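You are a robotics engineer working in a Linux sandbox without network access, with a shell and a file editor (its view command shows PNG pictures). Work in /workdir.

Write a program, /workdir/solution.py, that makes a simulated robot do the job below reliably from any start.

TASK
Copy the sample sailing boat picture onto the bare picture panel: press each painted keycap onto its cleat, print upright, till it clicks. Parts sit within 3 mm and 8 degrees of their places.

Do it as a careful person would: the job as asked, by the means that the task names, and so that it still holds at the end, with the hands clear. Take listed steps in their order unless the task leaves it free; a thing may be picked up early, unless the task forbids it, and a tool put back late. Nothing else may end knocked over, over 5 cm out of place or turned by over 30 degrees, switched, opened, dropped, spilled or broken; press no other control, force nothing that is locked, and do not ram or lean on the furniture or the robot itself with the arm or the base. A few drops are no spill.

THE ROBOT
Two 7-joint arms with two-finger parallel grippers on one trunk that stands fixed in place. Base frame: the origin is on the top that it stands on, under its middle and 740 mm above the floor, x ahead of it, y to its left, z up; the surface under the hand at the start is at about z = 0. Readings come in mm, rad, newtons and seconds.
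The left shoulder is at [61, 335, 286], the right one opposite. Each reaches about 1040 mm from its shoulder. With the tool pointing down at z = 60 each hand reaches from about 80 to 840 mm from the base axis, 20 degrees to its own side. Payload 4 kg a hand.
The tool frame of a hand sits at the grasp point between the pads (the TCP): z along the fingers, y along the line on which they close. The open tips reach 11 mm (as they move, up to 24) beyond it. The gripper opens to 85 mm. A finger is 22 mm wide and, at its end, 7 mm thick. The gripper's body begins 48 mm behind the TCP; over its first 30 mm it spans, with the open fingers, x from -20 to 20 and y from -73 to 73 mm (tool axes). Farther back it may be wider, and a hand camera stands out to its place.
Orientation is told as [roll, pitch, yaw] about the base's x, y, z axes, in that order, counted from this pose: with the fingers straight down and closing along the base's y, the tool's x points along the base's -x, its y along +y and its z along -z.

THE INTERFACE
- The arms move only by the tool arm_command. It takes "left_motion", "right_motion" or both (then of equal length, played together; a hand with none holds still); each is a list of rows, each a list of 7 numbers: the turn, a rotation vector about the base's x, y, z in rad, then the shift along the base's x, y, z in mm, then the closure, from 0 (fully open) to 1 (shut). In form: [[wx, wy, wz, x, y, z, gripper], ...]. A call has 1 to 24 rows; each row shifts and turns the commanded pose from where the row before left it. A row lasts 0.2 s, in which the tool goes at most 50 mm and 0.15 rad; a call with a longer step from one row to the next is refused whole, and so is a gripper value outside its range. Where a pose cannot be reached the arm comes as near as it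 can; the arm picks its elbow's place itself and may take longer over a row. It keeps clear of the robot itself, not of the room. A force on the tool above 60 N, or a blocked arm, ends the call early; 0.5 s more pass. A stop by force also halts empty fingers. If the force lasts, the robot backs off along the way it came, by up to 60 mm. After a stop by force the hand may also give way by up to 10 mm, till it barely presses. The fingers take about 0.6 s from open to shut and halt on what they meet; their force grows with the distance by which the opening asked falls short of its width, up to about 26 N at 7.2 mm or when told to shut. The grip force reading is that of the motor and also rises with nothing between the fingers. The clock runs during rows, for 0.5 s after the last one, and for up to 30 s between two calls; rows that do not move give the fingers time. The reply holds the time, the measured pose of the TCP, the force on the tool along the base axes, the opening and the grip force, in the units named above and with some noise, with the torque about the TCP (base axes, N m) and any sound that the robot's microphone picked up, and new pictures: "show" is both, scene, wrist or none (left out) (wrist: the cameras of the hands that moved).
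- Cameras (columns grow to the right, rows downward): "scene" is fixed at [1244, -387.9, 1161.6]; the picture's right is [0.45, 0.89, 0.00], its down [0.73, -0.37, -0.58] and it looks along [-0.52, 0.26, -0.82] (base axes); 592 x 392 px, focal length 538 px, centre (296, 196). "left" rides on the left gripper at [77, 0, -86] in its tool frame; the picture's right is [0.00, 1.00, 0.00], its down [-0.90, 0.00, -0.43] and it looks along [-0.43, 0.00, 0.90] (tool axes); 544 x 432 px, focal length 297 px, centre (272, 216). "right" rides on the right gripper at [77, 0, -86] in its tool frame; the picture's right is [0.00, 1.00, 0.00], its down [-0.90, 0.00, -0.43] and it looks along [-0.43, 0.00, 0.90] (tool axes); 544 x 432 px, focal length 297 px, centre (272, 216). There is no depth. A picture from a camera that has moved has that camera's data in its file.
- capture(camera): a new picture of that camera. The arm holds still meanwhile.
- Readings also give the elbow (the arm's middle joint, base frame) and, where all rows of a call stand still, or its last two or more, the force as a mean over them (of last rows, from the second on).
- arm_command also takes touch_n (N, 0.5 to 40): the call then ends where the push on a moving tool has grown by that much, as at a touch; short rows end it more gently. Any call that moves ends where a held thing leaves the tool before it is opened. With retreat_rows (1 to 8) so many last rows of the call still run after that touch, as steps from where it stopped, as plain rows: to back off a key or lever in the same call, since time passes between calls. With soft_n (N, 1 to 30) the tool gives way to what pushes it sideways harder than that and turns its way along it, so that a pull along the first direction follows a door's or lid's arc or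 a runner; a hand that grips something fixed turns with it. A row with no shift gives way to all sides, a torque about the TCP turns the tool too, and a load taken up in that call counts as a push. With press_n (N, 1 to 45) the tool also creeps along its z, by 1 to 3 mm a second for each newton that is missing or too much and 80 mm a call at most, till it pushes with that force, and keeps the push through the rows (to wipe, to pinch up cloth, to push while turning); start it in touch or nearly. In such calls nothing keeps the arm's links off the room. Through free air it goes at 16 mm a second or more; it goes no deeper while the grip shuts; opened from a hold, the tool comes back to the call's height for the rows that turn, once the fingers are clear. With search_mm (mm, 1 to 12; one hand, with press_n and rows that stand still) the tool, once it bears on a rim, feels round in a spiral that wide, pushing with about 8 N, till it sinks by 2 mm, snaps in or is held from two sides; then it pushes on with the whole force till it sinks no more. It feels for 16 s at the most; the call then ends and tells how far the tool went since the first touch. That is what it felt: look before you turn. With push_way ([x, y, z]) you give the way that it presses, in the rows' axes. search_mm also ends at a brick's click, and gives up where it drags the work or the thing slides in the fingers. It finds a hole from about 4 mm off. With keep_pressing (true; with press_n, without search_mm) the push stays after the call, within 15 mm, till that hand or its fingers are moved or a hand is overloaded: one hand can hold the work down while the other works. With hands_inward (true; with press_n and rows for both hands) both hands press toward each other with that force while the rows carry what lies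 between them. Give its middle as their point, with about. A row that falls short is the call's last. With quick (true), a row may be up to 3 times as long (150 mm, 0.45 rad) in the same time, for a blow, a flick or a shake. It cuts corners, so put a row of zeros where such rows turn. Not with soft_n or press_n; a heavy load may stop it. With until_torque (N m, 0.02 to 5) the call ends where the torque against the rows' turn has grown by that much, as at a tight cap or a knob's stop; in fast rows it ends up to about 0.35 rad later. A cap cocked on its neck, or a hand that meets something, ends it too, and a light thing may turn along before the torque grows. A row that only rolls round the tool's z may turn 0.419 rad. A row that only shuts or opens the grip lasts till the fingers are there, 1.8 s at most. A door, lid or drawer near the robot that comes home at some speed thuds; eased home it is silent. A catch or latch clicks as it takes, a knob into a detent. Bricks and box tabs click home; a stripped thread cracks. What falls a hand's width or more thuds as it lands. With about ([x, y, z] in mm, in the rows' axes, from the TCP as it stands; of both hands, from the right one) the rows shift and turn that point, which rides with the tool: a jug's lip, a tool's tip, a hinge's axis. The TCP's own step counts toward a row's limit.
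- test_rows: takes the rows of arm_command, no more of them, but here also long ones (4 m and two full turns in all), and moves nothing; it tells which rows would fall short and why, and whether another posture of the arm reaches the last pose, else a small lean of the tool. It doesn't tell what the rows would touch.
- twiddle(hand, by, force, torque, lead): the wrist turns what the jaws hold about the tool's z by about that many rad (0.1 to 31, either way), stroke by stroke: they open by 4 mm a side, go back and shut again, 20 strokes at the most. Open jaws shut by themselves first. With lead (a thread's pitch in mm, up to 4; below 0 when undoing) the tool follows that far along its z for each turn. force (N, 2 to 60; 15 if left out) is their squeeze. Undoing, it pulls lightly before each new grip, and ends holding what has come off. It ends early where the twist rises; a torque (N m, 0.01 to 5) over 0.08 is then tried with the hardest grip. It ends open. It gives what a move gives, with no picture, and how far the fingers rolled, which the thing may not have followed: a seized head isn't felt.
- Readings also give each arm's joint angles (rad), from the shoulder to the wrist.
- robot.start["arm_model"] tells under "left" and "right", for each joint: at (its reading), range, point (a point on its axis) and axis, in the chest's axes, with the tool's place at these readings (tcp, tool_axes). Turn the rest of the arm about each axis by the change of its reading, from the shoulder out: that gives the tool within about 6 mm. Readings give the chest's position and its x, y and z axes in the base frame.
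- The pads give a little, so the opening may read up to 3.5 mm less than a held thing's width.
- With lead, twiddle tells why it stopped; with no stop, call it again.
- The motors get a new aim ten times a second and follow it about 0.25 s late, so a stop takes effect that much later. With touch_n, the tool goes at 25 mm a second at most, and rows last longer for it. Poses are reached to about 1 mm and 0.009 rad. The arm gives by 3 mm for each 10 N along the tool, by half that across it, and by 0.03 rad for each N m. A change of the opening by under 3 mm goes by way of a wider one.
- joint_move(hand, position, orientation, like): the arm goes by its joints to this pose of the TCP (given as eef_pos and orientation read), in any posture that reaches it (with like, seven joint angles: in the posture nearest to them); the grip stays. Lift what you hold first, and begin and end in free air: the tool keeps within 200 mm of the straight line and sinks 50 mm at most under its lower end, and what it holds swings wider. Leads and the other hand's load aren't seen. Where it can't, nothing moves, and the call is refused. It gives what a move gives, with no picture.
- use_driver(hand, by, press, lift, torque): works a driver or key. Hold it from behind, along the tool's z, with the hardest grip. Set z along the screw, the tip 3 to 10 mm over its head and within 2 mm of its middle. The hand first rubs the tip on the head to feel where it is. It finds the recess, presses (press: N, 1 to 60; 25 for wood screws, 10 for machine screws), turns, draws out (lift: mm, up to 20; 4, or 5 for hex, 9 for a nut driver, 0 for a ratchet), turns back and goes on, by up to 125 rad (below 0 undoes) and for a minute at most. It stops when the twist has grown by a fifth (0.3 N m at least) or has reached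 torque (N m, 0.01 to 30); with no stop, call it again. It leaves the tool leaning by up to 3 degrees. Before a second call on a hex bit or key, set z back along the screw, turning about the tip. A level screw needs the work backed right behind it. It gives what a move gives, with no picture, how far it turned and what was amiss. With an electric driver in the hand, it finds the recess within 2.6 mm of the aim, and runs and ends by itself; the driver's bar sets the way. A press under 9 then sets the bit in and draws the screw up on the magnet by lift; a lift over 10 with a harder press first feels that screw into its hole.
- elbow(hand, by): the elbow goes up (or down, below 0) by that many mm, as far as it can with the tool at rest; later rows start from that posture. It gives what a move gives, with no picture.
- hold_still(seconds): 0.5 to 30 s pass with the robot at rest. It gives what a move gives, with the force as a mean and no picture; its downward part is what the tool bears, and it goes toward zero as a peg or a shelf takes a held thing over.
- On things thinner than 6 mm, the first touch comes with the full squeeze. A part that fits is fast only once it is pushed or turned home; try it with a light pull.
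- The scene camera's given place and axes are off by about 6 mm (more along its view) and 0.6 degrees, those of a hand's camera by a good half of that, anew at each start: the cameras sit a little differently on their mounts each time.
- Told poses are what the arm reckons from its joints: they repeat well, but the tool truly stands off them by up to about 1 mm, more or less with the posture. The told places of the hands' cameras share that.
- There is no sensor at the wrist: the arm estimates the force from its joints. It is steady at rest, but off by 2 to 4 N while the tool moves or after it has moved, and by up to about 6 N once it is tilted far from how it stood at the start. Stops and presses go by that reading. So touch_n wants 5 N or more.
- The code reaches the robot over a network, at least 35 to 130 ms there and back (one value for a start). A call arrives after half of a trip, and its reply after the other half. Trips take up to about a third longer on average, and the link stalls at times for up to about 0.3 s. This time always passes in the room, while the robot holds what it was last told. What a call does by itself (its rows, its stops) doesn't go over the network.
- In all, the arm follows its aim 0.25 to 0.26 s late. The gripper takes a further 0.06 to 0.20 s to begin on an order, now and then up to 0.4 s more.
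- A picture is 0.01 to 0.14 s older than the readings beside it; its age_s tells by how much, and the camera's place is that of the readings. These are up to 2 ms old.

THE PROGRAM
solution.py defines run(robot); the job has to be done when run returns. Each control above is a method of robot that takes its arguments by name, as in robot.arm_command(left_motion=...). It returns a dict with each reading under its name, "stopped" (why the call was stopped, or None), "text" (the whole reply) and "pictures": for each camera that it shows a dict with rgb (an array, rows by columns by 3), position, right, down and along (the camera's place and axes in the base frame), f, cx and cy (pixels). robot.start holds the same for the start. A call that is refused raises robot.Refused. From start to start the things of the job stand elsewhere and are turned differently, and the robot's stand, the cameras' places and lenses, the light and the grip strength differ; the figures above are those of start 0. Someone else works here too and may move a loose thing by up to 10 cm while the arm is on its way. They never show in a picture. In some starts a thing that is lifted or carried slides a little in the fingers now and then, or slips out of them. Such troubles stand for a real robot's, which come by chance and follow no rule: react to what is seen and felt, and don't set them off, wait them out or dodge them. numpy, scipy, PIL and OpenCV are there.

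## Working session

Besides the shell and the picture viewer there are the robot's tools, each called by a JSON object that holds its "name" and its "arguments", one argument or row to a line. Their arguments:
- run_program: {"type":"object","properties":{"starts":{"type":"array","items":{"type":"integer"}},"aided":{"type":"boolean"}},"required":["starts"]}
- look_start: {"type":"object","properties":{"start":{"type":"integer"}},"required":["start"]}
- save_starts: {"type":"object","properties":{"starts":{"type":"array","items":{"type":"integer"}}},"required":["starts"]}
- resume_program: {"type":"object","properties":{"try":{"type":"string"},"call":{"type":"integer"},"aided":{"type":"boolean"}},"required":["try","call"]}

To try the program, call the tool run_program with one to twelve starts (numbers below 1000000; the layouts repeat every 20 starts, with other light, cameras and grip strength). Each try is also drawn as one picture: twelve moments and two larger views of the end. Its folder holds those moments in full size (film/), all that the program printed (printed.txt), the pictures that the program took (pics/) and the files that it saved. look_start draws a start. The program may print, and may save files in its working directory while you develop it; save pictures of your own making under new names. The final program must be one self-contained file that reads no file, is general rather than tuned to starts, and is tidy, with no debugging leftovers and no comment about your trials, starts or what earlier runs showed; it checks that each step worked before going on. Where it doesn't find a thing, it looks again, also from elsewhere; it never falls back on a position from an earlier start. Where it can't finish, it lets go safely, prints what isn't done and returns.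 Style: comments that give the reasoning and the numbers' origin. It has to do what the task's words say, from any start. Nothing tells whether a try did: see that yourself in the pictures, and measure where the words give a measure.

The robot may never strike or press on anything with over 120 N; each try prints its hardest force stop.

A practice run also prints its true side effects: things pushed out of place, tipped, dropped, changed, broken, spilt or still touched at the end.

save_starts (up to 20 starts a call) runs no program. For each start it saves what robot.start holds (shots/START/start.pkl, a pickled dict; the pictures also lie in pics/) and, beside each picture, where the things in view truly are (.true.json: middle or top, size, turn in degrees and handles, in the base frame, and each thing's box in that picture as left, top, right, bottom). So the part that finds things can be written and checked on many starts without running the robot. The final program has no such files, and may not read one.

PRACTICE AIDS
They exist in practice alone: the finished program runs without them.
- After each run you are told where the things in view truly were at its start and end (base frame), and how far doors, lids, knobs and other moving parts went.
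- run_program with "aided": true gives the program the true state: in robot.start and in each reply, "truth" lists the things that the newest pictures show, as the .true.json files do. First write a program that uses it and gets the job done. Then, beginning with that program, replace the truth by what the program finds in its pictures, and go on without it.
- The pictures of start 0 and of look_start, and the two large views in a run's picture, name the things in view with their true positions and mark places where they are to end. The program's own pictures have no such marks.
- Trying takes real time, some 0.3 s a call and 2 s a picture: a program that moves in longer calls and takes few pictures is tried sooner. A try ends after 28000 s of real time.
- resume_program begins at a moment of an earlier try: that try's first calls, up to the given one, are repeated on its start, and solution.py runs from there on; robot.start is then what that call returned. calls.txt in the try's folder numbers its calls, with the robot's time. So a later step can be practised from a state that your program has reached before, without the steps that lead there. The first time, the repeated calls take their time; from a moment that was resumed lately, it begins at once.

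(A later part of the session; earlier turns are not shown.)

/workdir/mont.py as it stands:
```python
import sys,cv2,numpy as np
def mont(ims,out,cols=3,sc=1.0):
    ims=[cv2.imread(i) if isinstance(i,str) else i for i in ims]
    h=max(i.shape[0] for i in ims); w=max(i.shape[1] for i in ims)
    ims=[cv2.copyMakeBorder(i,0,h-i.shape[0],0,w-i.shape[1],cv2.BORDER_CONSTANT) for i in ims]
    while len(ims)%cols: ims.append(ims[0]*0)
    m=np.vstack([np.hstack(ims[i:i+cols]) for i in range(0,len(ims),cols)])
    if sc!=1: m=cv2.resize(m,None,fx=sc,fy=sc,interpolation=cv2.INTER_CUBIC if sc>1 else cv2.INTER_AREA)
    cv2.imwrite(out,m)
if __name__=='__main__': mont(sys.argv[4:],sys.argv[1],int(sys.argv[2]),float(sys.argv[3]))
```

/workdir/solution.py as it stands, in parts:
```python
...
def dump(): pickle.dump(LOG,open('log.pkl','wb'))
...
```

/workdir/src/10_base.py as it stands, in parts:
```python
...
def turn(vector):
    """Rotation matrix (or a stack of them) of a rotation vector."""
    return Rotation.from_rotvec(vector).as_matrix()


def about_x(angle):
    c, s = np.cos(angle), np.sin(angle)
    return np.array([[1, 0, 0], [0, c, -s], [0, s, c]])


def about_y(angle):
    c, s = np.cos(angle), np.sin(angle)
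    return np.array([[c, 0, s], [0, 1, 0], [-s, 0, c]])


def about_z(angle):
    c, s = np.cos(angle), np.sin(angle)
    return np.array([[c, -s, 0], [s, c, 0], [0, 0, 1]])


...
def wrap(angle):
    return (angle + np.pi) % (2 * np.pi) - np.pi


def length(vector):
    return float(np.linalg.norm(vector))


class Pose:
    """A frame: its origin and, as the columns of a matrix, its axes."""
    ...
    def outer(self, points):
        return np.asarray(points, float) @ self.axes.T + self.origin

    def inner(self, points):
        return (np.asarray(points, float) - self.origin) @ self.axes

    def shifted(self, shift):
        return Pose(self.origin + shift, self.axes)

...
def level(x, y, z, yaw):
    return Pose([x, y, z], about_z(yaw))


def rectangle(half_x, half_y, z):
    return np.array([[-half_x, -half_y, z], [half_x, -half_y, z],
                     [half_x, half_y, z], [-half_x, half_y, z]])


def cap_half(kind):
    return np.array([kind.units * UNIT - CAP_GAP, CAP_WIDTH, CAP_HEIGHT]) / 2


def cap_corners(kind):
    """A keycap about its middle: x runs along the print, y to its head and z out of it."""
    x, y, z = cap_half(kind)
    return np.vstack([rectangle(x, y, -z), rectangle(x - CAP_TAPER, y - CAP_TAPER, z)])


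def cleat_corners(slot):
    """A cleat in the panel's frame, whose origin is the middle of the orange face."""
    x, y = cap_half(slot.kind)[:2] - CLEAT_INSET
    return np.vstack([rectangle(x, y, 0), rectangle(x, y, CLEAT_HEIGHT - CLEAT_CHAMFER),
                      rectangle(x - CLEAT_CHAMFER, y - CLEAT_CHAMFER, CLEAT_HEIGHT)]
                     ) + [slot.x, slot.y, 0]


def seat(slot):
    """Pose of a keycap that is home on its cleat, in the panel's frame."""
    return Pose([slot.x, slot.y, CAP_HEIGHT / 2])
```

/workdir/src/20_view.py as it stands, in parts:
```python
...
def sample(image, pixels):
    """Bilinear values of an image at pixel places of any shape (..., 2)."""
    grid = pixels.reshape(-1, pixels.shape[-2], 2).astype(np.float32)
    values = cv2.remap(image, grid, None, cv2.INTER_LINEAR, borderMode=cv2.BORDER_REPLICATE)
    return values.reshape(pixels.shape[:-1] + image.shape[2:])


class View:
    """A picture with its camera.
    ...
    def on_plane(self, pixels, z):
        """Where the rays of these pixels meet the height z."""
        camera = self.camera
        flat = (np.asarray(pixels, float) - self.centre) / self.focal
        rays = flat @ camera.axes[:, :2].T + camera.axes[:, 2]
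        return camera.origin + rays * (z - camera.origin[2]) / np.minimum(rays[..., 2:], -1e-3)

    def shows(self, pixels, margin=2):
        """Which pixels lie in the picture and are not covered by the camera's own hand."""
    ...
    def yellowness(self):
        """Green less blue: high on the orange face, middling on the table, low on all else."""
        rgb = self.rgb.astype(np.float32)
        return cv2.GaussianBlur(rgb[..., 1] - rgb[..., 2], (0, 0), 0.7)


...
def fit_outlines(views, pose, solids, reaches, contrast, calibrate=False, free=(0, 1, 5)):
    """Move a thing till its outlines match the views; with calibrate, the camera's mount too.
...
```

View /workdir/pics/a.png

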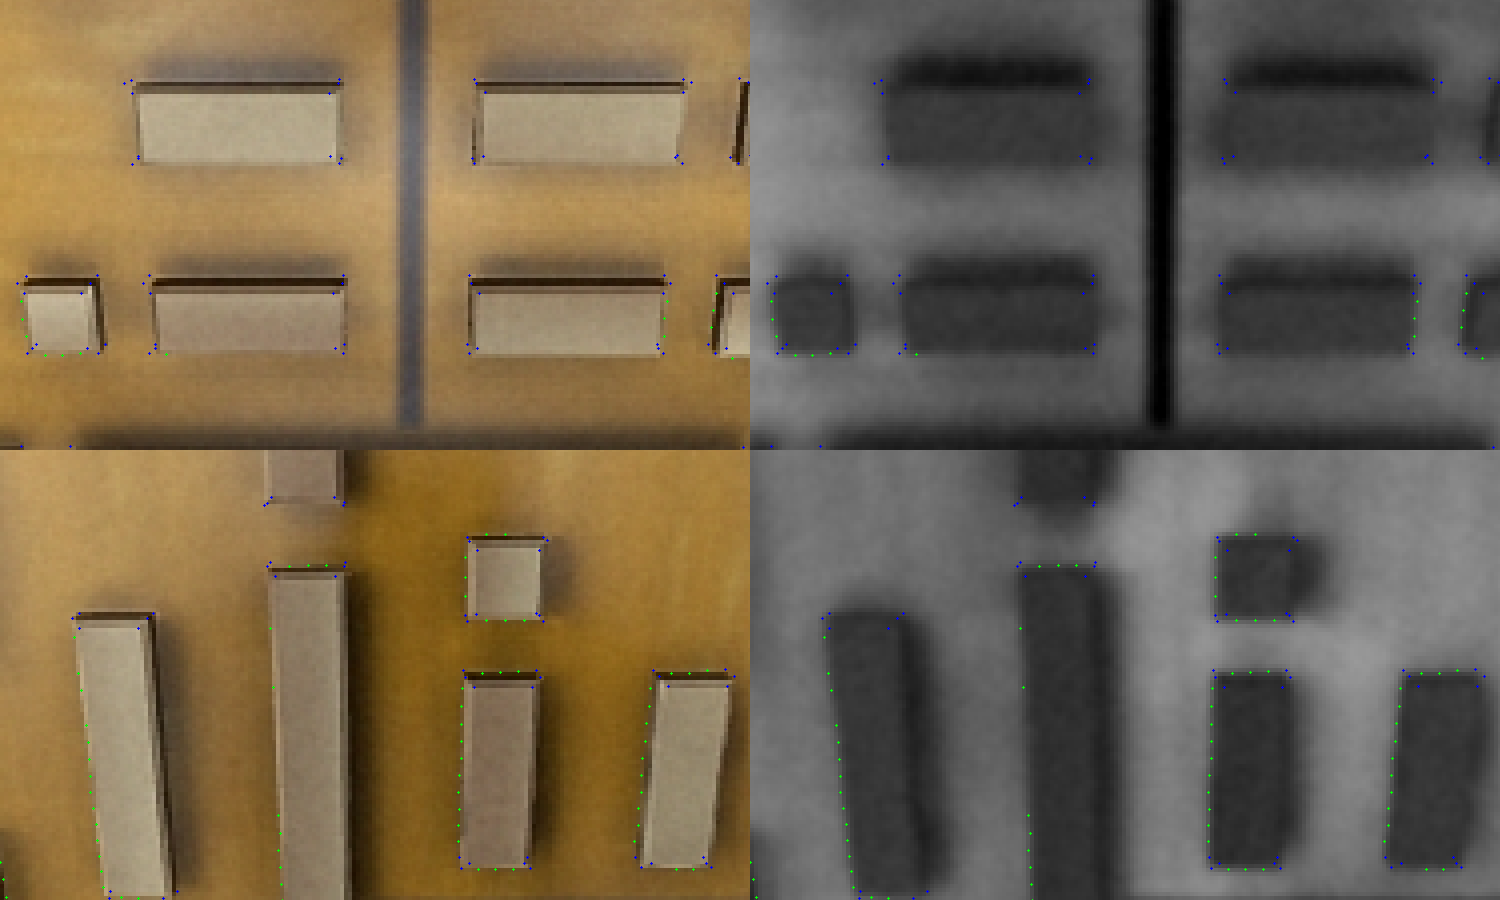

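```bash
cd /workdir; cat > src/25_search.py <<'E'
def project_many(view, origins, axes, points):
    """Pixels (poses, points, 2) of a thing's points for a whole batch of poses."""
    camera = view.camera
    turned = (axes.transpose(0, 2, 1) @ camera.axes).astype(np.float32)
    local = points.astype(np.float32) @ turned + camera.inner(origins).astype(np.float32)[:, None]
    scale = np.float32(view.focal) / np.maximum(local[..., 2:], 1)
    return local[..., :2] * scale + view.centre.astype(np.float32)


def correlation(values, pattern, weights, noise):
    """Weighted correlation of each row of values with a pattern; noise damps flat rows."""
    weights = weights.astype(np.float32)
    weights /= np.maximum(weights.sum(1, keepdims=True), 1e-6)
    values = values - np.sum(values * weights, 1, keepdims=True)
    pattern = pattern - np.sum(pattern * weights, 1, keepdims=True)
    return np.sum(weights * values * pattern, 1) / np.sqrt(
        (np.sum(weights * values ** 2, 1) + noise ** 2) * (np.sum(weights * pattern ** 2, 1) + 1e-3))


def climb(score, pose, spread, rounds, count=80):
    """Climb from a pose to the best one nearby by an evolution strategy.

    score rates a batch of (origins, axes). spread is the first scatter of the shift and of the
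    turn; it then takes the shape of the good steps, which lets it follow narrow ridges.
    """
    random = np.random.default_rng(0)
    spread = np.asarray(spread, float)
    weights = np.log(count // 5 + 0.5) - np.log(np.arange(count // 5) + 1)
    weights /= weights.sum()
    mean, shape = np.zeros(6), np.eye(6)
    best, best_value = pose, -np.inf
    for _ in range(rounds):
        steps = random.standard_normal((count, 6)) @ np.linalg.cholesky(shape).T
        steps[0] = 0
        changes = (mean + steps) * spread
        origins, axes = pose.origin + changes[:, :3], turn(changes[:, 3:]) @ pose.axes
        values = score(origins, axes)
        order = np.argsort(-values)[:len(weights)]
        if values[order[0]] > best_value:
            best, best_value = Pose(origins[order[0]], axes[order[0]]), float(values[order[0]])
        mean += weights @ steps[order]
        shape = 0.35 * shape + 0.65 * (steps[order].T * weights) @ steps[order]
    return best, best_value


def rate(score, poses):
    return score(np.array([p.origin for p in poses]), np.array([p.axes for p in poses]))


E
cat > src/30_panel.py <<'E'
# ---------------------------------------------------------------------------------------------
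# Finding the panel, the sample and the board
# ---------------------------------------------------------------------------------------------

SAMPLE_SLOPE = np.radians(60)   # the sample is a like panel that leans back on an easel
SAMPLE_Z = 155.0                # height of the middle of its face
MAST = rectangle(2.0, 72.0, 0) + [0, 38.0, 0]       # painted on the face


def box_corners(half):
    return np.array(list(itertools.product((-1, 1), repeat=3))) * half


def frame_bars():
    """The four bars of the panel's rim as (middle, half size) in the panel's frame."""
    x, y = PANEL_SIZE[:2] / 2
    w, h = FRAME_WIDTH / 2, FRAME_HEIGHT / 2
    return ([(np.array([s * (x - w), 0, h]), np.array([w, y, h])) for s in (-1, 1)]
            + [(np.array([0, s * (y - w), h]), np.array([x, w, h])) for s in (-1, 1)])


def panel_score(views, filled):
    """Rates poses of a panel, with keycaps on the filled slots, by where it should be orange."""
    random = np.random.default_rng(0)
    points = np.c_[random.uniform(-1, 1, (2500, 2)) * (PANEL_SIZE[:2] / 2 + 2), np.zeros(2500)]
    pattern = np.ones(len(points), np.float32)
    patches = [(middle, half, FRAME_HEIGHT) for middle, half in frame_bars()]
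    patches.append((MAST.mean(0), np.ptp(MAST, axis=0) / 2, 0))
    for slot in SLOTS:
        inset, height = (0, CAP_HEIGHT / 2) if slot in filled else (CLEAT_INSET, CLEAT_HEIGHT / 2)
        patches.append((seat(slot).origin, cap_half(slot.kind) - inset, height))
    for middle, half, height in patches:
        covered = np.all(np.abs(points - middle)[:, :2] < half[:2], axis=1)
        points[covered, 2], pattern[covered] = height, 0
    pattern[np.any(np.abs(points[:, :2]) > PANEL_SIZE[:2] / 2, axis=1)] = 0
    images = [view.yellowness() for view in views]

    def score(origins, axes):
        total = weight = 0
        for view, image in zip(views, images):
            pixels = project_many(view, origins, axes, points)
            seen = view.shows(pixels)
            total += seen.mean(1) * correlation(sample(image, pixels), pattern, seen, 5.0)
            weight += seen.mean(1)
        return total / np.maximum(weight, 0.3)      # a glimpse of a corner proves little

    return score


def orange_patches(view):
    """Middles of the large orange patches of a picture, in pixels."""
    hue, saturation, value = cv2.split(cv2.cvtColor(view.rgb, cv2.COLOR_RGB2HSV))
    orange = ((hue > 10) & (hue < 28) & (saturation > 135) & (value > 70)).astype(np.uint8)
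    orange = cv2.morphologyEx(orange, cv2.MORPH_OPEN, np.ones((3, 3), np.uint8))
    _, _, stats, middles = cv2.connectedComponentsWithStats(orange)
    areas = stats[1:, cv2.CC_STAT_AREA]
    return [middles[1 + i] for i in np.argsort(-areas)[:3] if areas[i] > 600]


def spot_picture(views, height, slope, filled):
    """Rough pose of the panel or of the sample with no guess to start from, and its rating."""
    score = panel_score(views, filled)
    results = [(None, 0.0)]
    for view in views:
        for pixel in orange_patches(view):
            poses = [Pose(view.on_plane(pixel, height), about_z(yaw) @ about_x(slope))
                     for yaw in np.radians(np.arange(0, 360, 10))]
            first = poses[np.argmax(rate(score, poses))]
            # The outline is the same after half a turn; only the boat tells the two apart.
            for yaw in (0, np.pi):
                guess = Pose(first.origin, about_z(yaw) @ first.axes)
                results.append(climb(score, guess, [15, 15, 0, 0, 0, 0.08], 9, 60))
    return max(results, key=lambda result: result[1])


def panel_solids(filled):
    return ([seat(slot).outer(cap_corners(slot.kind)) if slot in filled else cleat_corners(slot)
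             for slot in SLOTS] + [MAST])


E
cat > src/50_arm.py <<'E'
# ---------------------------------------------------------------------------------------------
# Room for the hand, and the arms
# ---------------------------------------------------------------------------------------------

FULL_OPENING = 85.0
PAD_HALF_WIDTH = 11.0
FINGERS_DOWN = np.diag([-1.0, 1.0, -1.0])           # the tool's axes at roll = pitch = yaw = 0
WRIST_BEHIND = 309.5            # from the TCP back to the wrist's middle, by the arm model
WRIST_RANGE = (262.0, 722.0)    # from the shoulder; the elbow's stops lie at 245 and 735
JOINT_MARGIN = 0.08             # four times the error of the foreseen joint angles
ROW_SHIFT, ROW_TURN = 45.0, 0.14                    # a little under the limits of a row
# A finger's thickness at heights above its tip, from the hand camera's picture of it.
FINGER_PROFILE = ((0, 7.5), (4, 8), (9, 11), (15, 12), (22, 13), (30, 16), (38, 21))
# The rest of the hand as balls (x, y, z, radius) in the tool's frame: linkage, body, camera, wrist.
HAND_BALLS = np.array([[0, -53, -55, 21], [0, 53, -55, 21], [0, -25, -66, 24], [0, 25, -66, 24],
                       [0, -45, -85, 25], [0, 45, -85, 25], [0, 0, -105, 44], [0, 0, -145, 46],
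                       [82, 0, -98, 32], [0, 0, -195, 80], [0, 0, -255, 55], [0, 0, -310, 65]], float)


class Setback(Exception):
    """A step did not work out; the job goes on from a new look."""


def tool_axes(yaw, pitch=0.0, roll=0.0):
    """A positive pitch leans the hand about its closing line so that its camera rises."""
    return about_z(yaw) @ about_y(pitch) @ about_x(roll) @ FINGERS_DOWN


def tool_angles(axes):
    return Rotation.from_matrix(axes @ FINGERS_DOWN).as_euler("ZYX")


def tip_reach(opening):
    """How far the tips stand beyond the TCP: on their 57 mm links 11 when open, 24.2 at most."""
    return 24.2 - 57.0 + np.sqrt(57.0 ** 2 - (opening / 2 - 6.0) ** 2)


def hand_balls(opening):
    """The whole hand as rows of x, y, z, radius; the fingers are points on their skin."""
    tip = tip_reach(opening)
    fingers = [[x, side * (opening / 2 + out), tip - height, 0]
               for side in (-1, 1) for height, thickness in FINGER_PROFILE
               for out in (0, thickness) for x in np.linspace(-1, 1, 5) * PAD_HALF_WIDTH]
    knuckles = [[0, side * (opening / 2 + 16), tip - 52, 15] for side in (-1, 1)]
    return np.vstack([fingers, knuckles, HAND_BALLS])


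class Obstacles:
    """The table top and a list of boxes, each (pose, half size)."""

    def __init__(self, boxes):
        self.origins = np.array([pose.origin for pose, _ in boxes])[:, None]
        self.axes = np.array([pose.axes for pose, _ in boxes])
        self.halves = np.array([half for _, half in boxes], float)[:, None]

    def gap(self, points, radii=0.0):
        """Least distance of these balls from any obstacle; below 0 where they overlap."""
        beyond = np.abs((points - self.origins) @ self.axes) - self.halves
        distance = np.linalg.norm(np.maximum(beyond, 0), axis=2) + np.minimum(beyond.max(2), 0)
        return float(np.min(np.minimum(distance.min(0), points[:, 2]) - radii))

    def hand_gap(self, tool, balls):
        return self.gap(tool.outer(balls[:, :3]), balls[:, 3])


def steps_between(start, goal, long_way=False, shift=ROW_SHIFT):
    """Poses a row apart on the straight way to a goal; long_way yaws round the other way."""
    first = tool_angles(start.axes)
    change = wrap(tool_angles(goal.axes) - first)
    if long_way:
        change[0] -= np.copysign(2 * np.pi, change[0])
    way = goal.origin - start.origin
    swing = np.hypot(abs(change[0]) + abs(change[2]), change[1])
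    count = max(1, int(np.ceil(max(length(way) / shift, swing / ROW_TURN))))
    return [Pose(start.origin + part * way, tool_axes(*(first + part * change)))
            for part in np.arange(1, count + 1) / count]


def steps_along(poses, shift=ROW_SHIFT):
    return [step for a, b in zip(poses, poses[1:]) for step in steps_between(a, b, shift=shift)]


class Arm:
    """One arm: its readings, what it can reach, and its commands."""

    def __init__(self, robot, name):
        self.robot, self.name = robot, name
        self.side = 1 if name == "left" else -1
        self.mount = np.zeros(6)
        model = robot.start["arm_model"][name]
        chest = Pose(robot.start["chest position"], np.transpose(robot.start["chest axes"]))
        self.model_angles = np.array(model["at"])
        self.model_points = chest.outer(model["point"])
        self.model_axes = np.array([chest.axes @ a / length(a) for a in model["axis"]])
        self.model_tool = chest @ Pose(model["tcp"], np.transpose(model["tool_axes"]))
        self.limits = np.array(model["range"])
        self.shoulder = self.model_points[1]
        self.read(robot.start)
        self.asked_opening = min(self.opening, FULL_OPENING)

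    def read(self, reply):
        roll, pitch, yaw = reply[self.name + "_orientation"]
        self.tool = Pose(reply[self.name + "_eef_pos"], tool_axes(yaw, pitch, roll))
        self.joints = np.array(reply[self.name + "_joint angles"])
        self.opening = reply[self.name + "_opening"]
        self.force = np.array(reply[self.name + "_contact_force"])

    def chain(self, joints):
        """The tool's pose, and a point on and the direction of each joint's axis."""
        link = Pose(np.zeros(3))
        points, axes = [], []
        rotations = turn(self.model_axes * (joints - self.model_angles)[:, None])
        for point, axis, rotation in zip(self.model_points, self.model_axes, rotations):
            points.append(link.outer(point))
            axes.append(link.axes @ axis)
            link = link @ Pose(point - rotation @ point, rotation)
        return link @ self.model_tool, np.array(points), np.array(axes)

    def stretch(self, tool):
        return length(tool.outer([0, 0, -WRIST_BEHIND]) - self.shoulder)

    def reaches(self, tool):
        return WRIST_RANGE[0] < self.stretch(tool) < WRIST_RANGE[1]

    def foresee(self, steps, room, joints):
        """The joints after these steps, or None if they meet a joint's end or the room.

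        The robot moves its joints as little as it can, which the pseudo-inverse repeats.
        """
        def slack(angles):
            return np.minimum(angles - self.limits[:, 0], self.limits[:, 1] - angles)

        least = np.minimum(slack(joints) - 0.01, JOINT_MARGIN)
        for step in steps:
            for _ in range(2):
                tool, points, axes = self.chain(joints)
                # In metres, as the robot weighs shifts against turns.
                jacobian = np.vstack([np.cross(axes, tool.origin - points).T / 1000, axes.T])
                miss = np.r_[(step.origin - tool.origin) / 1000,
                             cv2.Rodrigues(step.axes @ tool.axes.T)[0][:, 0]]
                change = jacobian.T @ np.linalg.solve(jacobian @ jacobian.T + 1e-5 * np.eye(6), miss)
                joints = joints + change
                if np.abs(change).max() > 0.6:      # near a singular posture
                    return None
            links = np.vstack([np.linspace(points[1], points[3], 6)[2:],
                               np.linspace(points[3], points[5], 6)])
            if (length(miss) > 0.02 or np.any(slack(joints) < least)
                    or room.gap(links, 55.0) < 0 or room.hand_gap(step, HAND_BALLS) < 0):
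                return None
        return joints

    def command(self, rows, **options):
        """Send rows in as few calls as may be; gives the last reply and why it ended early."""
        show = options.pop("show", None)
        for first in range(0, len(rows), 24):
            if show and first + 24 >= len(rows):
                options["show"] = show
            try:
                reply = self.robot.arm_command(
                    **{self.name + "_motion": rows[first:first + 24]}, **options)
            except self.robot.Refused as refusal:
                raise Setback(f"the {self.name} arm refused a move: {refusal}")
            self.read(reply)
            short = [key for key in reply if key.startswith(self.name + " hand")]
            ended = reply["stopped"] or (short[0] if short else None)
            if ended:
                break
        return reply, ended

    def rows(self, steps, opening=None, rest=0):
        """Rows from the measured pose through the steps, and rest more that stand still."""
        if opening is not None:
            self.asked_opening = opening
        closure = float(np.clip(1 - self.asked_opening / FULL_OPENING, 0, 1))
        rows = [[*Rotation.from_matrix(b.axes @ a.axes.T).as_rotvec().tolist(),
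                 *(b.origin - a.origin).tolist(), closure]
                for a, b in zip([self.tool] + steps, steps)]
        return rows + [[0.0] * 6 + [closure]] * rest

    def move(self, steps, opening=None, rest=0, **options):
        reply, ended = self.command(self.rows(steps, opening, rest), **options)
        if ended:
            raise Setback(f"the {self.name} arm stopped: {ended}")
        return reply

    def look(self, steps=(), opening=None):
        """Move and take a picture; the rest lets the arm settle, as a picture is up to 0.14 s old."""
        reply = self.move(list(steps), opening, rest=2, show="wrist")
        return View(reply["pictures"][self.name], self.mount, self.opening)


E
cat > t3.py <<'E'
import pickle,time,json,glob
from mont import mont
exec(''.join(open(f).read() for f in sorted(glob.glob('src/[1-5]*.py'))))
np.set_printoptions(precision=1,suppress=True,linewidth=200)
for s in range(20):
    d=pickle.load(open(f'shots/{s}/start.pkl','rb')); t=time.time()
    V=[View(p,np.zeros(6),None if k=='scene' else 85) for k,p in d['pictures'].items()]
    tr=json.load(open(f'shots/{s}/pics/000_scene.true.json'))['things'][0]
    p,q=spot_picture(V,FACE_Z,0,()); a,b=spot_picture(V,SAMPLE_Z,SAMPLE_SLOPE,SLOTS)
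    print(s,(p.origin-tr['centre'])[:2],round(np.degrees(wrap(p.yaw-np.radians(tr['yaw']))),1),round(q,2),'sample',a.origin,round(np.degrees(a.yaw),1),round(b,2),round(time.time()-t,1))
E
python3 t3.py
```

```text
0 [1.7 1. ] -0.0 0.73 sample [489.6 307.8 155. ] -0.2 0.69 3.7
1 [-0.1  1.3] 0.3 0.65 sample [526.7 300.5 155. ] 0.0 0.6 4.6
2 [-1.5  0.9] -0.2 0.52 sample [ 470.8 -329.6  155. ] 176.6 0.48 5.2
3 [4.8 4.6] 0.3 0.71 sample [528.1 313.1 155. ] 0.3 0.56 4.7
4 [3.2 4.7] 0.1 0.7 sample [ 483.2 -305.8  155. ] -179.4 0.57 3.5
5 [-0.6  0.9] -0.5 0.69 sample [530.9 313.9 155. ] -1.5 0.61 3.8
6 [1.5 2.6] 0.0 0.77 sample [471.1 303.5 155. ] 0.5 0.72 3.7
7 [-2.2 -2.7] 0.8 0.73 sample [ 530.6 -313.2  155. ] 179.8 0.56 4.0
8 [-3.   5.3] 0.1 0.66 sample [ 506.7 -341.2  155. ] 178.3 0.51 3.5
9 [-0.9 -1.6] 0.3 0.59 sample [521.7 316.5 155. ] 0.1 0.5 5.4
10 [-2.5 -5.3] 0.7 0.49 sample [501.1 303.7 155. ] 1.6 0.56 3.5
11 [-1.6  0.4] 0.1 0.6 sample [524.4 337.6 155. ] 0.5 0.54 4.0
12 [ 3.6 -3.1] 0.2 0.64 sample [522.7 302.2 155. ] 1.2 0.66 4.9
13 [-2.6  2.8] 0.3 0.59 sample [ 399.1 -329.5  155. ] 147.9 0.28 4.0
14 [0.8 1.1] -0.2 0.62 sample [ 542.1 -307.1  155. ] -176.4 0.49 3.9
15 [-2.8  1.5] -0.1 0.61 sample [ 562.5 -312.8  155. ] 178.2 0.58 3.8
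16 [-2.1 -2.4] -0.1 0.77 sample [523.  308.2 155. ] 2.8 0.65 4.1
17 [1.2 1.5] -0.3 0.51 sample [ 485.1 -343.2  155. ] -175.3 0.48 4.9
18 [-0.5  2.8] 0.2 0.68 sample [537.8 318.  155. ] -0.1 0.62 4.3
19 [-1.8 -0.6] 0.1 0.79 sample [ 525.1 -309.9  155. ] -179.4 0.7 4.3
```

```bash
cd /workdir; cat > src/60_bench.py <<'E'
# ---------------------------------------------------------------------------------------------
# Getting about at the bench
# ---------------------------------------------------------------------------------------------

TRAVEL_Z = 95.0                 # a carried keycap then passes 20 mm over the mounted ones
WALL_BEHIND_SAMPLE = 125.0      # the wall is no nearer than the back of the sample's easel
IN_SIGHT = np.array([18.0, 0.0, 70.0])      # tool frame: mid-picture, 165 mm from the camera
PANEL_RATING = 0.4              # the true pose rates 0.5 to 0.8, a wrong one under 0.3


class Bench:
    """The two arms and the large things among which they move."""

    def __init__(self, robot):
        self.robot = robot
        self.arms = [Arm(robot, "left"), Arm(robot, "right")]
        self.parked = set()
        self.panel = self.sample = self.board = None
        self.side = 0               # +1 where the sample and the wall are on the left
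        self.filled = set()

    def other(self, arm):
        return self.arms[arm is self.arms[0]]

    def tall_boxes(self):
        """The sample, its easel, the wall, and the robot's post and feet."""
        boxes = [(Pose([0, 0, 450]), [55, 55, 450])]
        boxes += [(Pose(arm.shoulder * [1, 1, 0]), [48, 48, 200]) for arm in self.arms]
        if self.sample:
            picture, half_width = self.sample, PANEL_SIZE[0] / 2 + 3
        else:       # not seen yet: keep off all of the place beyond the panel's head
            picture = self.panel @ Pose([0, 235, SAMPLE_Z - FACE_Z], about_x(SAMPLE_SLOPE))
            half_width = 160
        foot = level(*picture.origin[:2], 0, picture.yaw)
        wall = max(self.side * picture.origin[1], 320) + WALL_BEHIND_SAMPLE
        return boxes + [(picture @ Pose([0, 0, -5]), [half_width, PANEL_SIZE[1] / 2 + 3, 20]),
                        (foot @ Pose([0, 15, 0]), [half_width, 102, 28]),
                        (foot @ Pose([0, 60, 0]), [half_width - 20, 50, 130]),
                        (Pose([0, self.side * (wall + 100), 0]), [2000, 100, 2000])]

    def room(self):
        return Obstacles(self.tall_boxes())

    def route(self, arm, goal, then=(), start=None):
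        """Steps to a goal from which the poses in then can be reached too, and the last joints.

        start is (pose, joints) where that is not the present state. Gives None if no way is found.
        """
        if not all(arm.reaches(pose) for pose in (goal, *then)):
            return None
        tool, joints = start or (arm.tool, arm.joints)
        room = self.room()
        if any(room.hand_gap(pose, HAND_BALLS) < 0 for pose in (goal, *then)):
            return None
        tail = steps_along([goal, *then])
        # Detours lead over the middle of the bench, where the hand can turn freely.
        hub = [400, 40 * arm.side, max(TRAVEL_Z + 20, (tool.origin[2] + goal.origin[2]) / 2)]
        before, after = (Pose(hub, tool_axes(tool_angles(p.axes)[0])) for p in (tool, goal))
        for ahead, behind in (([tool], [goal]), ([tool], [after, goal]),
                              ([tool, before], [goal]), ([tool, before], [after, goal])):
            for long_way in (False, True):
                steps = (steps_along(ahead) + steps_between(ahead[-1], behind[0], long_way)
                         + steps_along(behind))
                last = arm.foresee(steps + tail, room, joints)
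                if last is not None:
                    return steps, last
        return None

    def way_to(self, arm, goals):
        """Steps to the first of these goals that the arm can get to."""
        for goal in goals:
            found = self.route(arm, goal)
            if found:
                return found[0]
        raise Setback(f"no way for the {arm.name} arm")

    def yaws_near(self, arm, count=12):
        """Yaws all round, those nearest to the hand's own first."""
        turns = sorted(wrap(np.arange(count) * 2 * np.pi / count), key=abs)
        return tool_angles(arm.tool.axes)[0] + np.array(turns)

    def park(self, arm):
        """Draw the arm back in front of its own shoulder."""
        if arm not in self.parked:
            arm.move(self.way_to(arm, [Pose([230, 310 * arm.side, 300], tool_axes(yaw))
                                       for yaw in self.yaws_near(arm)]))
            self.parked.add(arm)

    def engage(self, arm):
        """One arm works at a time."""
        self.park(self.other(arm))
        self.parked.discard(arm)

    def look_from(self, arm, goals):
        self.engage(arm)
        return arm.look(self.way_to(arm, goals), FULL_OPENING)

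    def sight_poses(self, arm, point, yaws):
        """Poses from which the hand camera sees a point close up, the most upright first."""
        for lean in (0, 0.25, 0.45, 0.65, 0.8):
            for yaw, pitch in itertools.product(yaws, sorted({lean, -lean}, reverse=True)):
                axes = tool_axes(yaw, pitch)
                pose = Pose(point - axes @ IN_SIGHT, axes)
                pose = pose.shifted(UP * max(0, 72 - pose.origin[2]))     # tips over the panel
                if pitch > -0.5 and arm.reaches(pose):                    # else too flat a view
                    yield pose

    def find_panel(self, views):
        panel, rating = spot_picture(views, FACE_Z, 0, self.filled)
        if rating > PANEL_RATING:
            self.panel = panel
        return rating > PANEL_RATING

    def track_panel(self, view):
        """Measure the panel anew: it lies loose, and pressing shifts it a little."""
        score = panel_score([view], self.filled)
        panel, rating = climb(score, self.panel, [3, 3, 0, 0, 0, 0.015], 5, 40)
        if rating < PANEL_RATING:
            return False
        self.panel, _ = fit_outlines([view], panel, panel_solids(self.filled), (4, 2, 2), 6)
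        return True

    def calibrate(self, arm):
        """Find how the hand camera sits, from pictures of the cleats taken from four sides.

        An error of the mount turns with the hand while the panel stays, so both can be told.
        """
        over = self.panel.outer([0, -15, 100])
        views, seen = [], []
        while len(views) < 4:
            yaws = [yaw for yaw in self.yaws_near(arm, 4)
                    if all(abs(wrap(yaw - old)) > 0.5 for old in seen)]
            views.append(self.look_from(arm, [Pose(over, tool_axes(yaw)) for yaw in yaws]))
            seen.append(tool_angles(arm.tool.axes)[0])
        panel, _ = climb(panel_score(views, self.filled), self.panel, [5, 5, 0, 0, 0, 0.02], 6, 40)
        self.panel, share = fit_outlines(views, panel, panel_solids(self.filled),
                                         (9, 6, 4, 2, 2), 6, calibrate=True)
        return share

    def find_sample(self):
        arm = self.arms[self.side > 0]
        facing = tool_axes(self.side * np.pi / 2, -0.45)
        for x, y, z in ((0, 90, 250), (-60, 40, 280), (60, 0, 280)):
            place = [self.panel.origin[0] + x, self.side * y, z]
            view = self.look_from(arm, [Pose(place, facing)])
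            sample_pose, rating = spot_picture([view], SAMPLE_Z, SAMPLE_SLOPE, SLOTS)
            if rating > PANEL_RATING:
                self.sample = sample_pose
                return view
        raise Setback("the sample was not found")

    def sweep(self, arm, shift=(0, 0, 0)):
        """Overlapping pictures, at about a pixel a mm, of this arm's half of the table."""
        y = (110 if arm.side == self.side else 170) * arm.side
        stations = [Pose(np.add([x, y, 200], shift), tool_axes(0, pitch))
                    for x, pitch in ((200, 0.1), (400, 0), (600, 0), (770, -0.25))]
        return [self.look_from(arm, [pose, pose.shifted([-40, 0, 0])]) for pose in stations[::-1]]


E
cat > devlog.py <<'E'


import pickle as _pk, time as _tm, traceback as _tb
LOG = []
TAG = ['']
class _Rec:
    def __init__(s, robot):
        s._r = robot; s.start = robot.start; s.Refused = robot.Refused; s.last = robot.start
        LOG.append(('start', 'start', {}, robot.start, 0))
    def __getattr__(s, name):
        f = getattr(s._r, name)
        def g(**kw):
            t = _tm.time(); rep = f(**kw); s.last = rep
            LOG.append((TAG[0], name, kw, rep, _tm.time() - t)); return rep
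        return g
_run = run
def run(robot):
    t = _tm.time()
    try: _run(_Rec(robot))
    finally:
        _pk.dump(LOG, open('log.pkl', 'wb'))
        print('real %.0f s, in calls %.0f s' % (_tm.time() - t, sum(l[4] for l in LOG)))
E
cat > collect.py <<'E'
def run(robot):
    b=Bench(robot)
    V=[View(p,np.zeros(6),None if k=='scene' else 85) for k,p in robot.start['pictures'].items()]
    assert b.find_panel(V)
    b.side=1 if np.cos(b.panel.yaw)>0 else -1
    free,wall=b.arms[b.side>0],b.arms[b.side<0]
    TAG[0]='sample'; b.find_sample(); print('sample',b.sample.origin.round(),np.degrees(b.sample.yaw).round(1))
    for arm in (free,wall):
        TAG[0]='cal'; q=b.calibrate(arm); print(arm.name,round(q,2),b.panel.origin.round(2),np.degrees(b.panel.yaw).round(2),arm.mount.round(3))
        TAG[0]='sweep'; b.sweep(arm)
    T=robot.start['truth'][1:]
    rnd=np.random.default_rng(int(T[0]['centre'][0]))
    pick=sorted(range(len(T)),key=lambda i:rnd.random()-2*(T[i]['tilt']>0)-.3*(i in(6,7,8,9,12,13))-.6*(T[i]['centre'][0]>800))[:8]
    for arm in (wall,free):
        for i in sorted(pick,key=lambda i:-T[i]['centre'][0]):
            c=np.array(T[i]['centre']); 
            best=min(b.arms,key=lambda a:abs(length((c-a.shoulder)[:2])-480))
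            if best is not arm: continue
            try:
                TAG[0]='cap%d'%i
                b.look_from(arm,b.sight_poses(arm,c+[*rnd.normal(0,3,2),0],b.yaws_near(arm)))
                b.look_from(arm,b.sight_poses(arm,c,b.yaws_near(arm)[3:]))
            except Setback as e: print(i,c,e)
    TAG[0]='end'
E
cat src/*.py collect.py devlog.py > solution.py
```

```text
(no output)
```

{"name": "run_program", "arguments": {
  "starts": [15,3],
  "aided": true
}}

```text
start 15: the program ran to its end; ended at 135 s after 43 calls; force stops 0; side effects: none; picture: runs/005_start15/film.png
truly, at the start (base frame, mm): bare picture panel middle [530.0, -70.0, 23.0], turned -180.0 degrees; wide painted keycap middle [195.0, -69.0, 16.0], turned 33.0 degrees; wide painted keycap middle [868.0, -45.0, 16.0], turned 165.0 degrees; wide painted keycap middle [351.0, 146.0, 7.0], turned 165.0 degrees; long painted keycap middle [215.0, 127.0, 12.0], turned 130.0 degrees; long painted keycap middle [321.0, -179.0, 16.0], turned -170.0 degrees; painted space bar middle [777.0, 78.0, 16.0], turned -75.0 degrees; square painted keycap middle [502.0, 249.0, 7.0], turned -20.0 degrees; square painted keycap middle [548.0, 221.0, 7.0], turned 134.0 degrees; wide painted keycap middle [701.0, 128.0, 8.0], turned 169.0 degrees; wide painted keycap middle [363.0, -128.0, 16.0], turned 47.0 degrees; wide painted keycap middle [598.0, 252.0, 7.0], turned -60.0 degrees; square painted keycap middle [264.0, -18.0, 16.0], turned 114.0 degrees; wide painted keycap middle [571.0, 103.0, 16.0], turned 149.0 degrees; square painted keycap middle [840.0, -102.0, 16.0], turned -11.0 degrees; wide painted keycap middle [478.0, 128.0, 8.0], turned -170.0 degrees
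truly, at the end (base frame, mm): bare picture panel middle [530.0, -70.0, 23.0], turned -180.0 degrees; wide painted keycap middle [195.0, -69.0, 16.0], turned 33.0 degrees; wide painted keycap middle [868.0, -45.0, 16.0], turned 165.0 degrees; wide painted keycap middle [351.0, 146.0, 7.0], turned 165.0 degrees; long painted keycap middle [215.0, 127.0, 12.0], turned 130.0 degrees; long painted keycap middle [321.0, -179.0, 16.0], turned -170.0 degrees; painted space bar middle [777.0, 78.0, 16.0], turned -75.0 degrees; square painted keycap middle [502.0, 249.0, 7.0], turned -20.0 degrees; square painted keycap middle [548.0, 221.0, 7.0], turned 134.0 degrees; wide painted keycap middle [701.0, 128.0, 8.0], turned 169.0 degrees; wide painted keycap middle [363.0, -128.0, 16.0], turned 47.0 degrees; wide painted keycap middle [598.0, 252.0, 7.0], turned -60.0 degrees; square painted keycap middle [264.0, -18.0, 16.0], turned 114.0 degrees; wide painted keycap middle [571.0, 103.0, 16.0], turned 149.0 degrees; square painted keycap middle [840.0, -102.0, 16.0], turned -11.0 degrees; wide painted keycap middle [478.0, 128.0, 8.0], turned -170.0 degrees
sample [ 553. -305.  155.] 177.6
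left 0.64 [529.78 -68.99  31.  ] -179.82 [-2.645e+00  2.737e+00  3.767e+00 -0.000e+00 -1.000e-03 -0.000e+00]
right 0.68 [529.66 -69.62  31.  ] 179.75 [ 8.600e-01  7.960e-01  3.483e+00 -7.000e-03  2.000e-03  1.000e-03]
real 113 s, in calls 108 s

start 3: the program ran to its end; ended at 115 s after 36 calls; force stops 0; side effects: none; picture: runs/005_start3/film.png
truly, at the start (base frame, mm): bare picture panel middle [520.0, 70.0, 23.0], turned 0.0 degrees; wide painted keycap middle [479.0, -130.0, 7.0], turned 17.0 degrees; wide painted keycap middle [245.0, -246.0, 7.0], turned 6.0 degrees; wide painted keycap middle [873.0, 29.0, 16.0], turned 149.0 degrees; long painted keycap middle [790.0, 14.0, 16.0], turned 163.0 degrees; long painted keycap middle [709.0, 15.0, 16.0], turned -66.0 degrees; painted space bar middle [361.0, 113.0, 16.0], turned -102.0 degrees; square painted keycap middle [434.0, -147.0, 7.0], turned -142.0 degrees; square painted keycap middle [775.0, -193.0, 7.0], turned -170.0 degrees; wide painted keycap middle [364.0, 208.0, 16.0], turned -162.0 degrees; wide painted keycap middle [814.0, 120.0, 16.0], turned -57.0 degrees; wide painted keycap middle [534.0, -203.0, 7.0], turned -83.0 degrees; square painted keycap middle [755.0, 184.0, 16.0], turned -88.0 degrees; wide painted keycap middle [268.0, -98.0, 16.0], turned 20.0 degrees; square painted keycap middle [304.0, 168.0, 16.0], turned -134.0 degrees; wide painted keycap middle [381.0, -177.0, 7.0], turned -45.0 degrees
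truly, at the end (base frame, mm): bare picture panel middle [520.0, 70.0, 23.0], turned 0.0 degrees; wide painted keycap middle [479.0, -130.0, 7.0], turned 17.0 degrees; wide painted keycap middle [245.0, -246.0, 7.0], turned 6.0 degrees; wide painted keycap middle [873.0, 29.0, 16.0], turned 149.0 degrees; long painted keycap middle [790.0, 14.0, 16.0], turned 163.0 degrees; long painted keycap middle [709.0, 15.0, 16.0], turned -66.0 degrees; painted space bar middle [361.0, 113.0, 16.0], turned -102.0 degrees; square painted keycap middle [434.0, -147.0, 7.0], turned -142.0 degrees; square painted keycap middle [775.0, -193.0, 7.0], turned -170.0 degrees; wide painted keycap middle [364.0, 208.0, 16.0], turned -162.0 degrees; wide painted keycap middle [814.0, 120.0, 16.0], turned -57.0 degrees; wide painted keycap middle [534.0, -203.0, 7.0], turned -83.0 degrees; square painted keycap middle [755.0, 184.0, 16.0], turned -88.0 degrees; wide painted keycap middle [268.0, -98.0, 16.0], turned 20.0 degrees; square painted keycap middle [304.0, 168.0, 16.0], turned -134.0 degrees; wide painted keycap middle [381.0, -177.0, 7.0], turned -45.0 degrees
sample [633. 406. 155.] 74.4
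right 0.63 [519.58  70.06  31.  ] -0.22 [-9.440e-01 -3.560e-01  2.312e+00  7.000e-03 -1.000e-03 -0.000e+00]
left 0.71 [520.75  70.7   31.  ] -0.14 [-2.303e+00 -8.990e-01  6.658e+00  2.000e-03 -9.000e-03  0.000e+00]
2 [873.  29.  16.] no way for the left arm
7 [ 775. -193.    7.] the left arm stopped: stopped in row 10 (left hand): the arm was blocked; the commanded pose is now the measured one
10 [ 534. -203.    7.] the left arm stopped: stopped in row 2 (left hand): the arm was blocked (upper arm on something outside); the commanded pose is now the measured one
0 [ 479. -130.    7.] the left arm stopped: stopped in row 2 (left hand): the arm was blocked (upper arm on something outside); the commanded pose is now the measured one
6 [ 434. -147.    7.] the left arm stopped: stopped in row 2 (left hand): the arm was blocked; the commanded pose is now the measured one
8 [364. 208.  16.] the left arm stopped: stopped in row 2 (left hand): the arm was blocked (upper arm on something outside); the commanded pose is now the measured one
real 97 s, in calls 93 s
```

```bash
df -h /workdir | tail -1; du -sh /workdir/runs/*
```

```text
/dev/vda        252G  1.6G   80G   2% /
1.2M	/workdir/runs/002_start1
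31M	/workdir/runs/003_start0
41M	/workdir/runs/004_start0
42M	/workdir/runs/005_start15
30M	/workdir/runs/005_start3
```

```bash
cd /workdir; cat > dev.py <<'E'
import pickle,time,json,glob,sys
from mont import mont
exec(''.join(open(f).read() for f in sorted(glob.glob('src/*.py'))))
np.set_printoptions(precision=2,suppress=True,linewidth=200)
def load(d): return pickle.load(open(d+'/log.pkl','rb'))
def pics(L,tag,mounts=None,hand=None):
    mounts=mounts or {'left':np.zeros(6),'right':np.zeros(6)}
    return [View(p,mounts[k],r[k+'_opening']) for t,n,kw,r,dt in L if t==tag for k,p in r.get('pictures',{}).items() if k!='scene' and hand in(None,k)]
def bgr(v): return v.rgb[...,::-1].copy()
E
cat > t4.py <<'E'
exec(open('dev.py').read())
L=load('runs/005_start3')
for t,n,kw,r,dt in L: print(t,list(kw)[:1],r['left_elbow'],r['left_eef_pos'],r['left_joint angles'],bool(r['stopped'])) if 'left_motion' in kw else 0
mont([bgr(v) for v in pics(L,'sample')+pics(L,'sweep')],'pics/a.png',3)
E
python3 t4.py
```

```text
sample ['left_motion'] [11.9, 331.1, 704.0] [310.8, 261.7, 319.0] [-0.101, -0.108, -0.314, 1.915, -0.037, 1.326, -0.358] False
sample ['left_motion'] [-68.0, 240.2, 676.1] [230.4, 311.4, 298.8] [-0.649, -0.375, -0.45, 2.129, -0.169, 1.356, -2.356] False
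cal ['left_motion'] [193.1, 361.1, 684.0] [384.9, 174.9, 210.2] [-0.173, 0.34, -0.791, 1.901, 0.278, 1.018, -0.003] False
cal ['left_motion'] [423.0, 348.2, 498.0] [518.5, 55.2, 132.6] [-0.021, 1.058, -1.244, 1.405, 0.995, 1.382, 2.423] False
cal ['left_motion'] [386.9, 316.0, 550.1] [520.2, 54.9, 131.4] [0.068, 0.904, -0.935, 1.408, 0.747, 1.208, 1.005] False
cal ['left_motion'] [347.2, 273.9, 588.9] [519.1, 55.0, 131.7] [0.215, 0.777, -0.581, 1.426, 0.452, 1.072, -0.36] False
cal ['left_motion'] [308.9, 219.0, 607.1] [518.7, 54.8, 130.6] [0.44, 0.705, -0.169, 1.438, 0.129, 1.009, -1.688] False
sweep ['left_motion'] [422.1, 235.0, 478.0] [720.4, 98.0, 184.6] [0.276, 1.107, -0.665, 0.539, 0.782, 1.564, 1.707] False
sweep ['left_motion'] [429.0, 280.1, 480.9] [770.9, 109.6, 199.0] [0.154, 1.1, -0.794, 0.571, 0.817, 1.4, 2.583] False
sweep ['left_motion'] [386.1, 334.9, 552.2] [599.8, 109.1, 200.9] [0.01, 0.897, -0.904, 1.1, 0.672, 1.426, 2.344] False
sweep ['left_motion'] [280.0, 367.1, 643.1] [400.0, 110.9, 198.5] [-0.129, 0.571, -1.058, 1.785, 0.553, 1.119, 2.025] False
sweep ['left_motion'] [177.8, 363.0, 688.7] [200.2, 109.7, 200.0] [-0.187, 0.309, -1.314, 2.143, 0.248, 0.974, 1.871] False
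cap2 ['left_motion'] [438.0, 235.0, 445.0] [832.9, 53.8, 73.2] [0.262, 1.187, -0.161, 0.696, 0.068, 0.824, 0.202] False
cap9 ['left_motion'] [431.9, 271.0, 472.8] [784.4, 139.6, 79.8] [0.171, 1.112, -0.157, 0.775, 0.073, 1.019, 0.267] False
cap9 ['left_motion'] [426.0, 173.0, 420.9] [783.8, 102.4, 78.6] [0.421, 1.239, 0.195, 0.471, 0.005, 1.279, -0.897] False
cap12 ['left_motion'] [153.9, 86.8, 617.1] [253.7, -112.9, 86.4] [1.223, 0.665, 0.101, 1.688, -0.084, 0.794, -1.606] False
cap12 ['left_motion'] [196.0, 120.1, 623.9] [251.6, -89.0, 86.1] [1.018, 0.641, -0.185, 1.761, 0.164, 0.756, -0.761] False
cap7 ['left_motion'] [-3.0, 370.0, 699.8] [232.2, 213.3, 251.9] [0.499, -0.176, -0.07, 2.203, -0.019, 1.114, -0.031] True
cap10 ['left_motion'] [-1.8, 369.8, 700.0] [230.9, 214.0, 255.3] [0.497, -0.173, -0.072, 2.189, -0.017, 1.14, -0.03] True
cap0 ['left_motion'] [-0.9, 368.9, 700.1] [230.1, 215.5, 259.3] [0.494, -0.173, -0.07, 2.175, -0.017, 1.164, -0.019] True
cap6 ['left_motion'] [-1.8, 369.1, 700.0] [229.1, 215.2, 262.2] [0.494, -0.173, -0.072, 2.164, -0.019, 1.182, -0.017] True
cap8 ['left_motion'] [-3.2, 370.1, 699.9] [228.0, 217.8, 266.3] [0.489, -0.176, -0.068, 2.154, -0.017, 1.204, -0.009] True
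```

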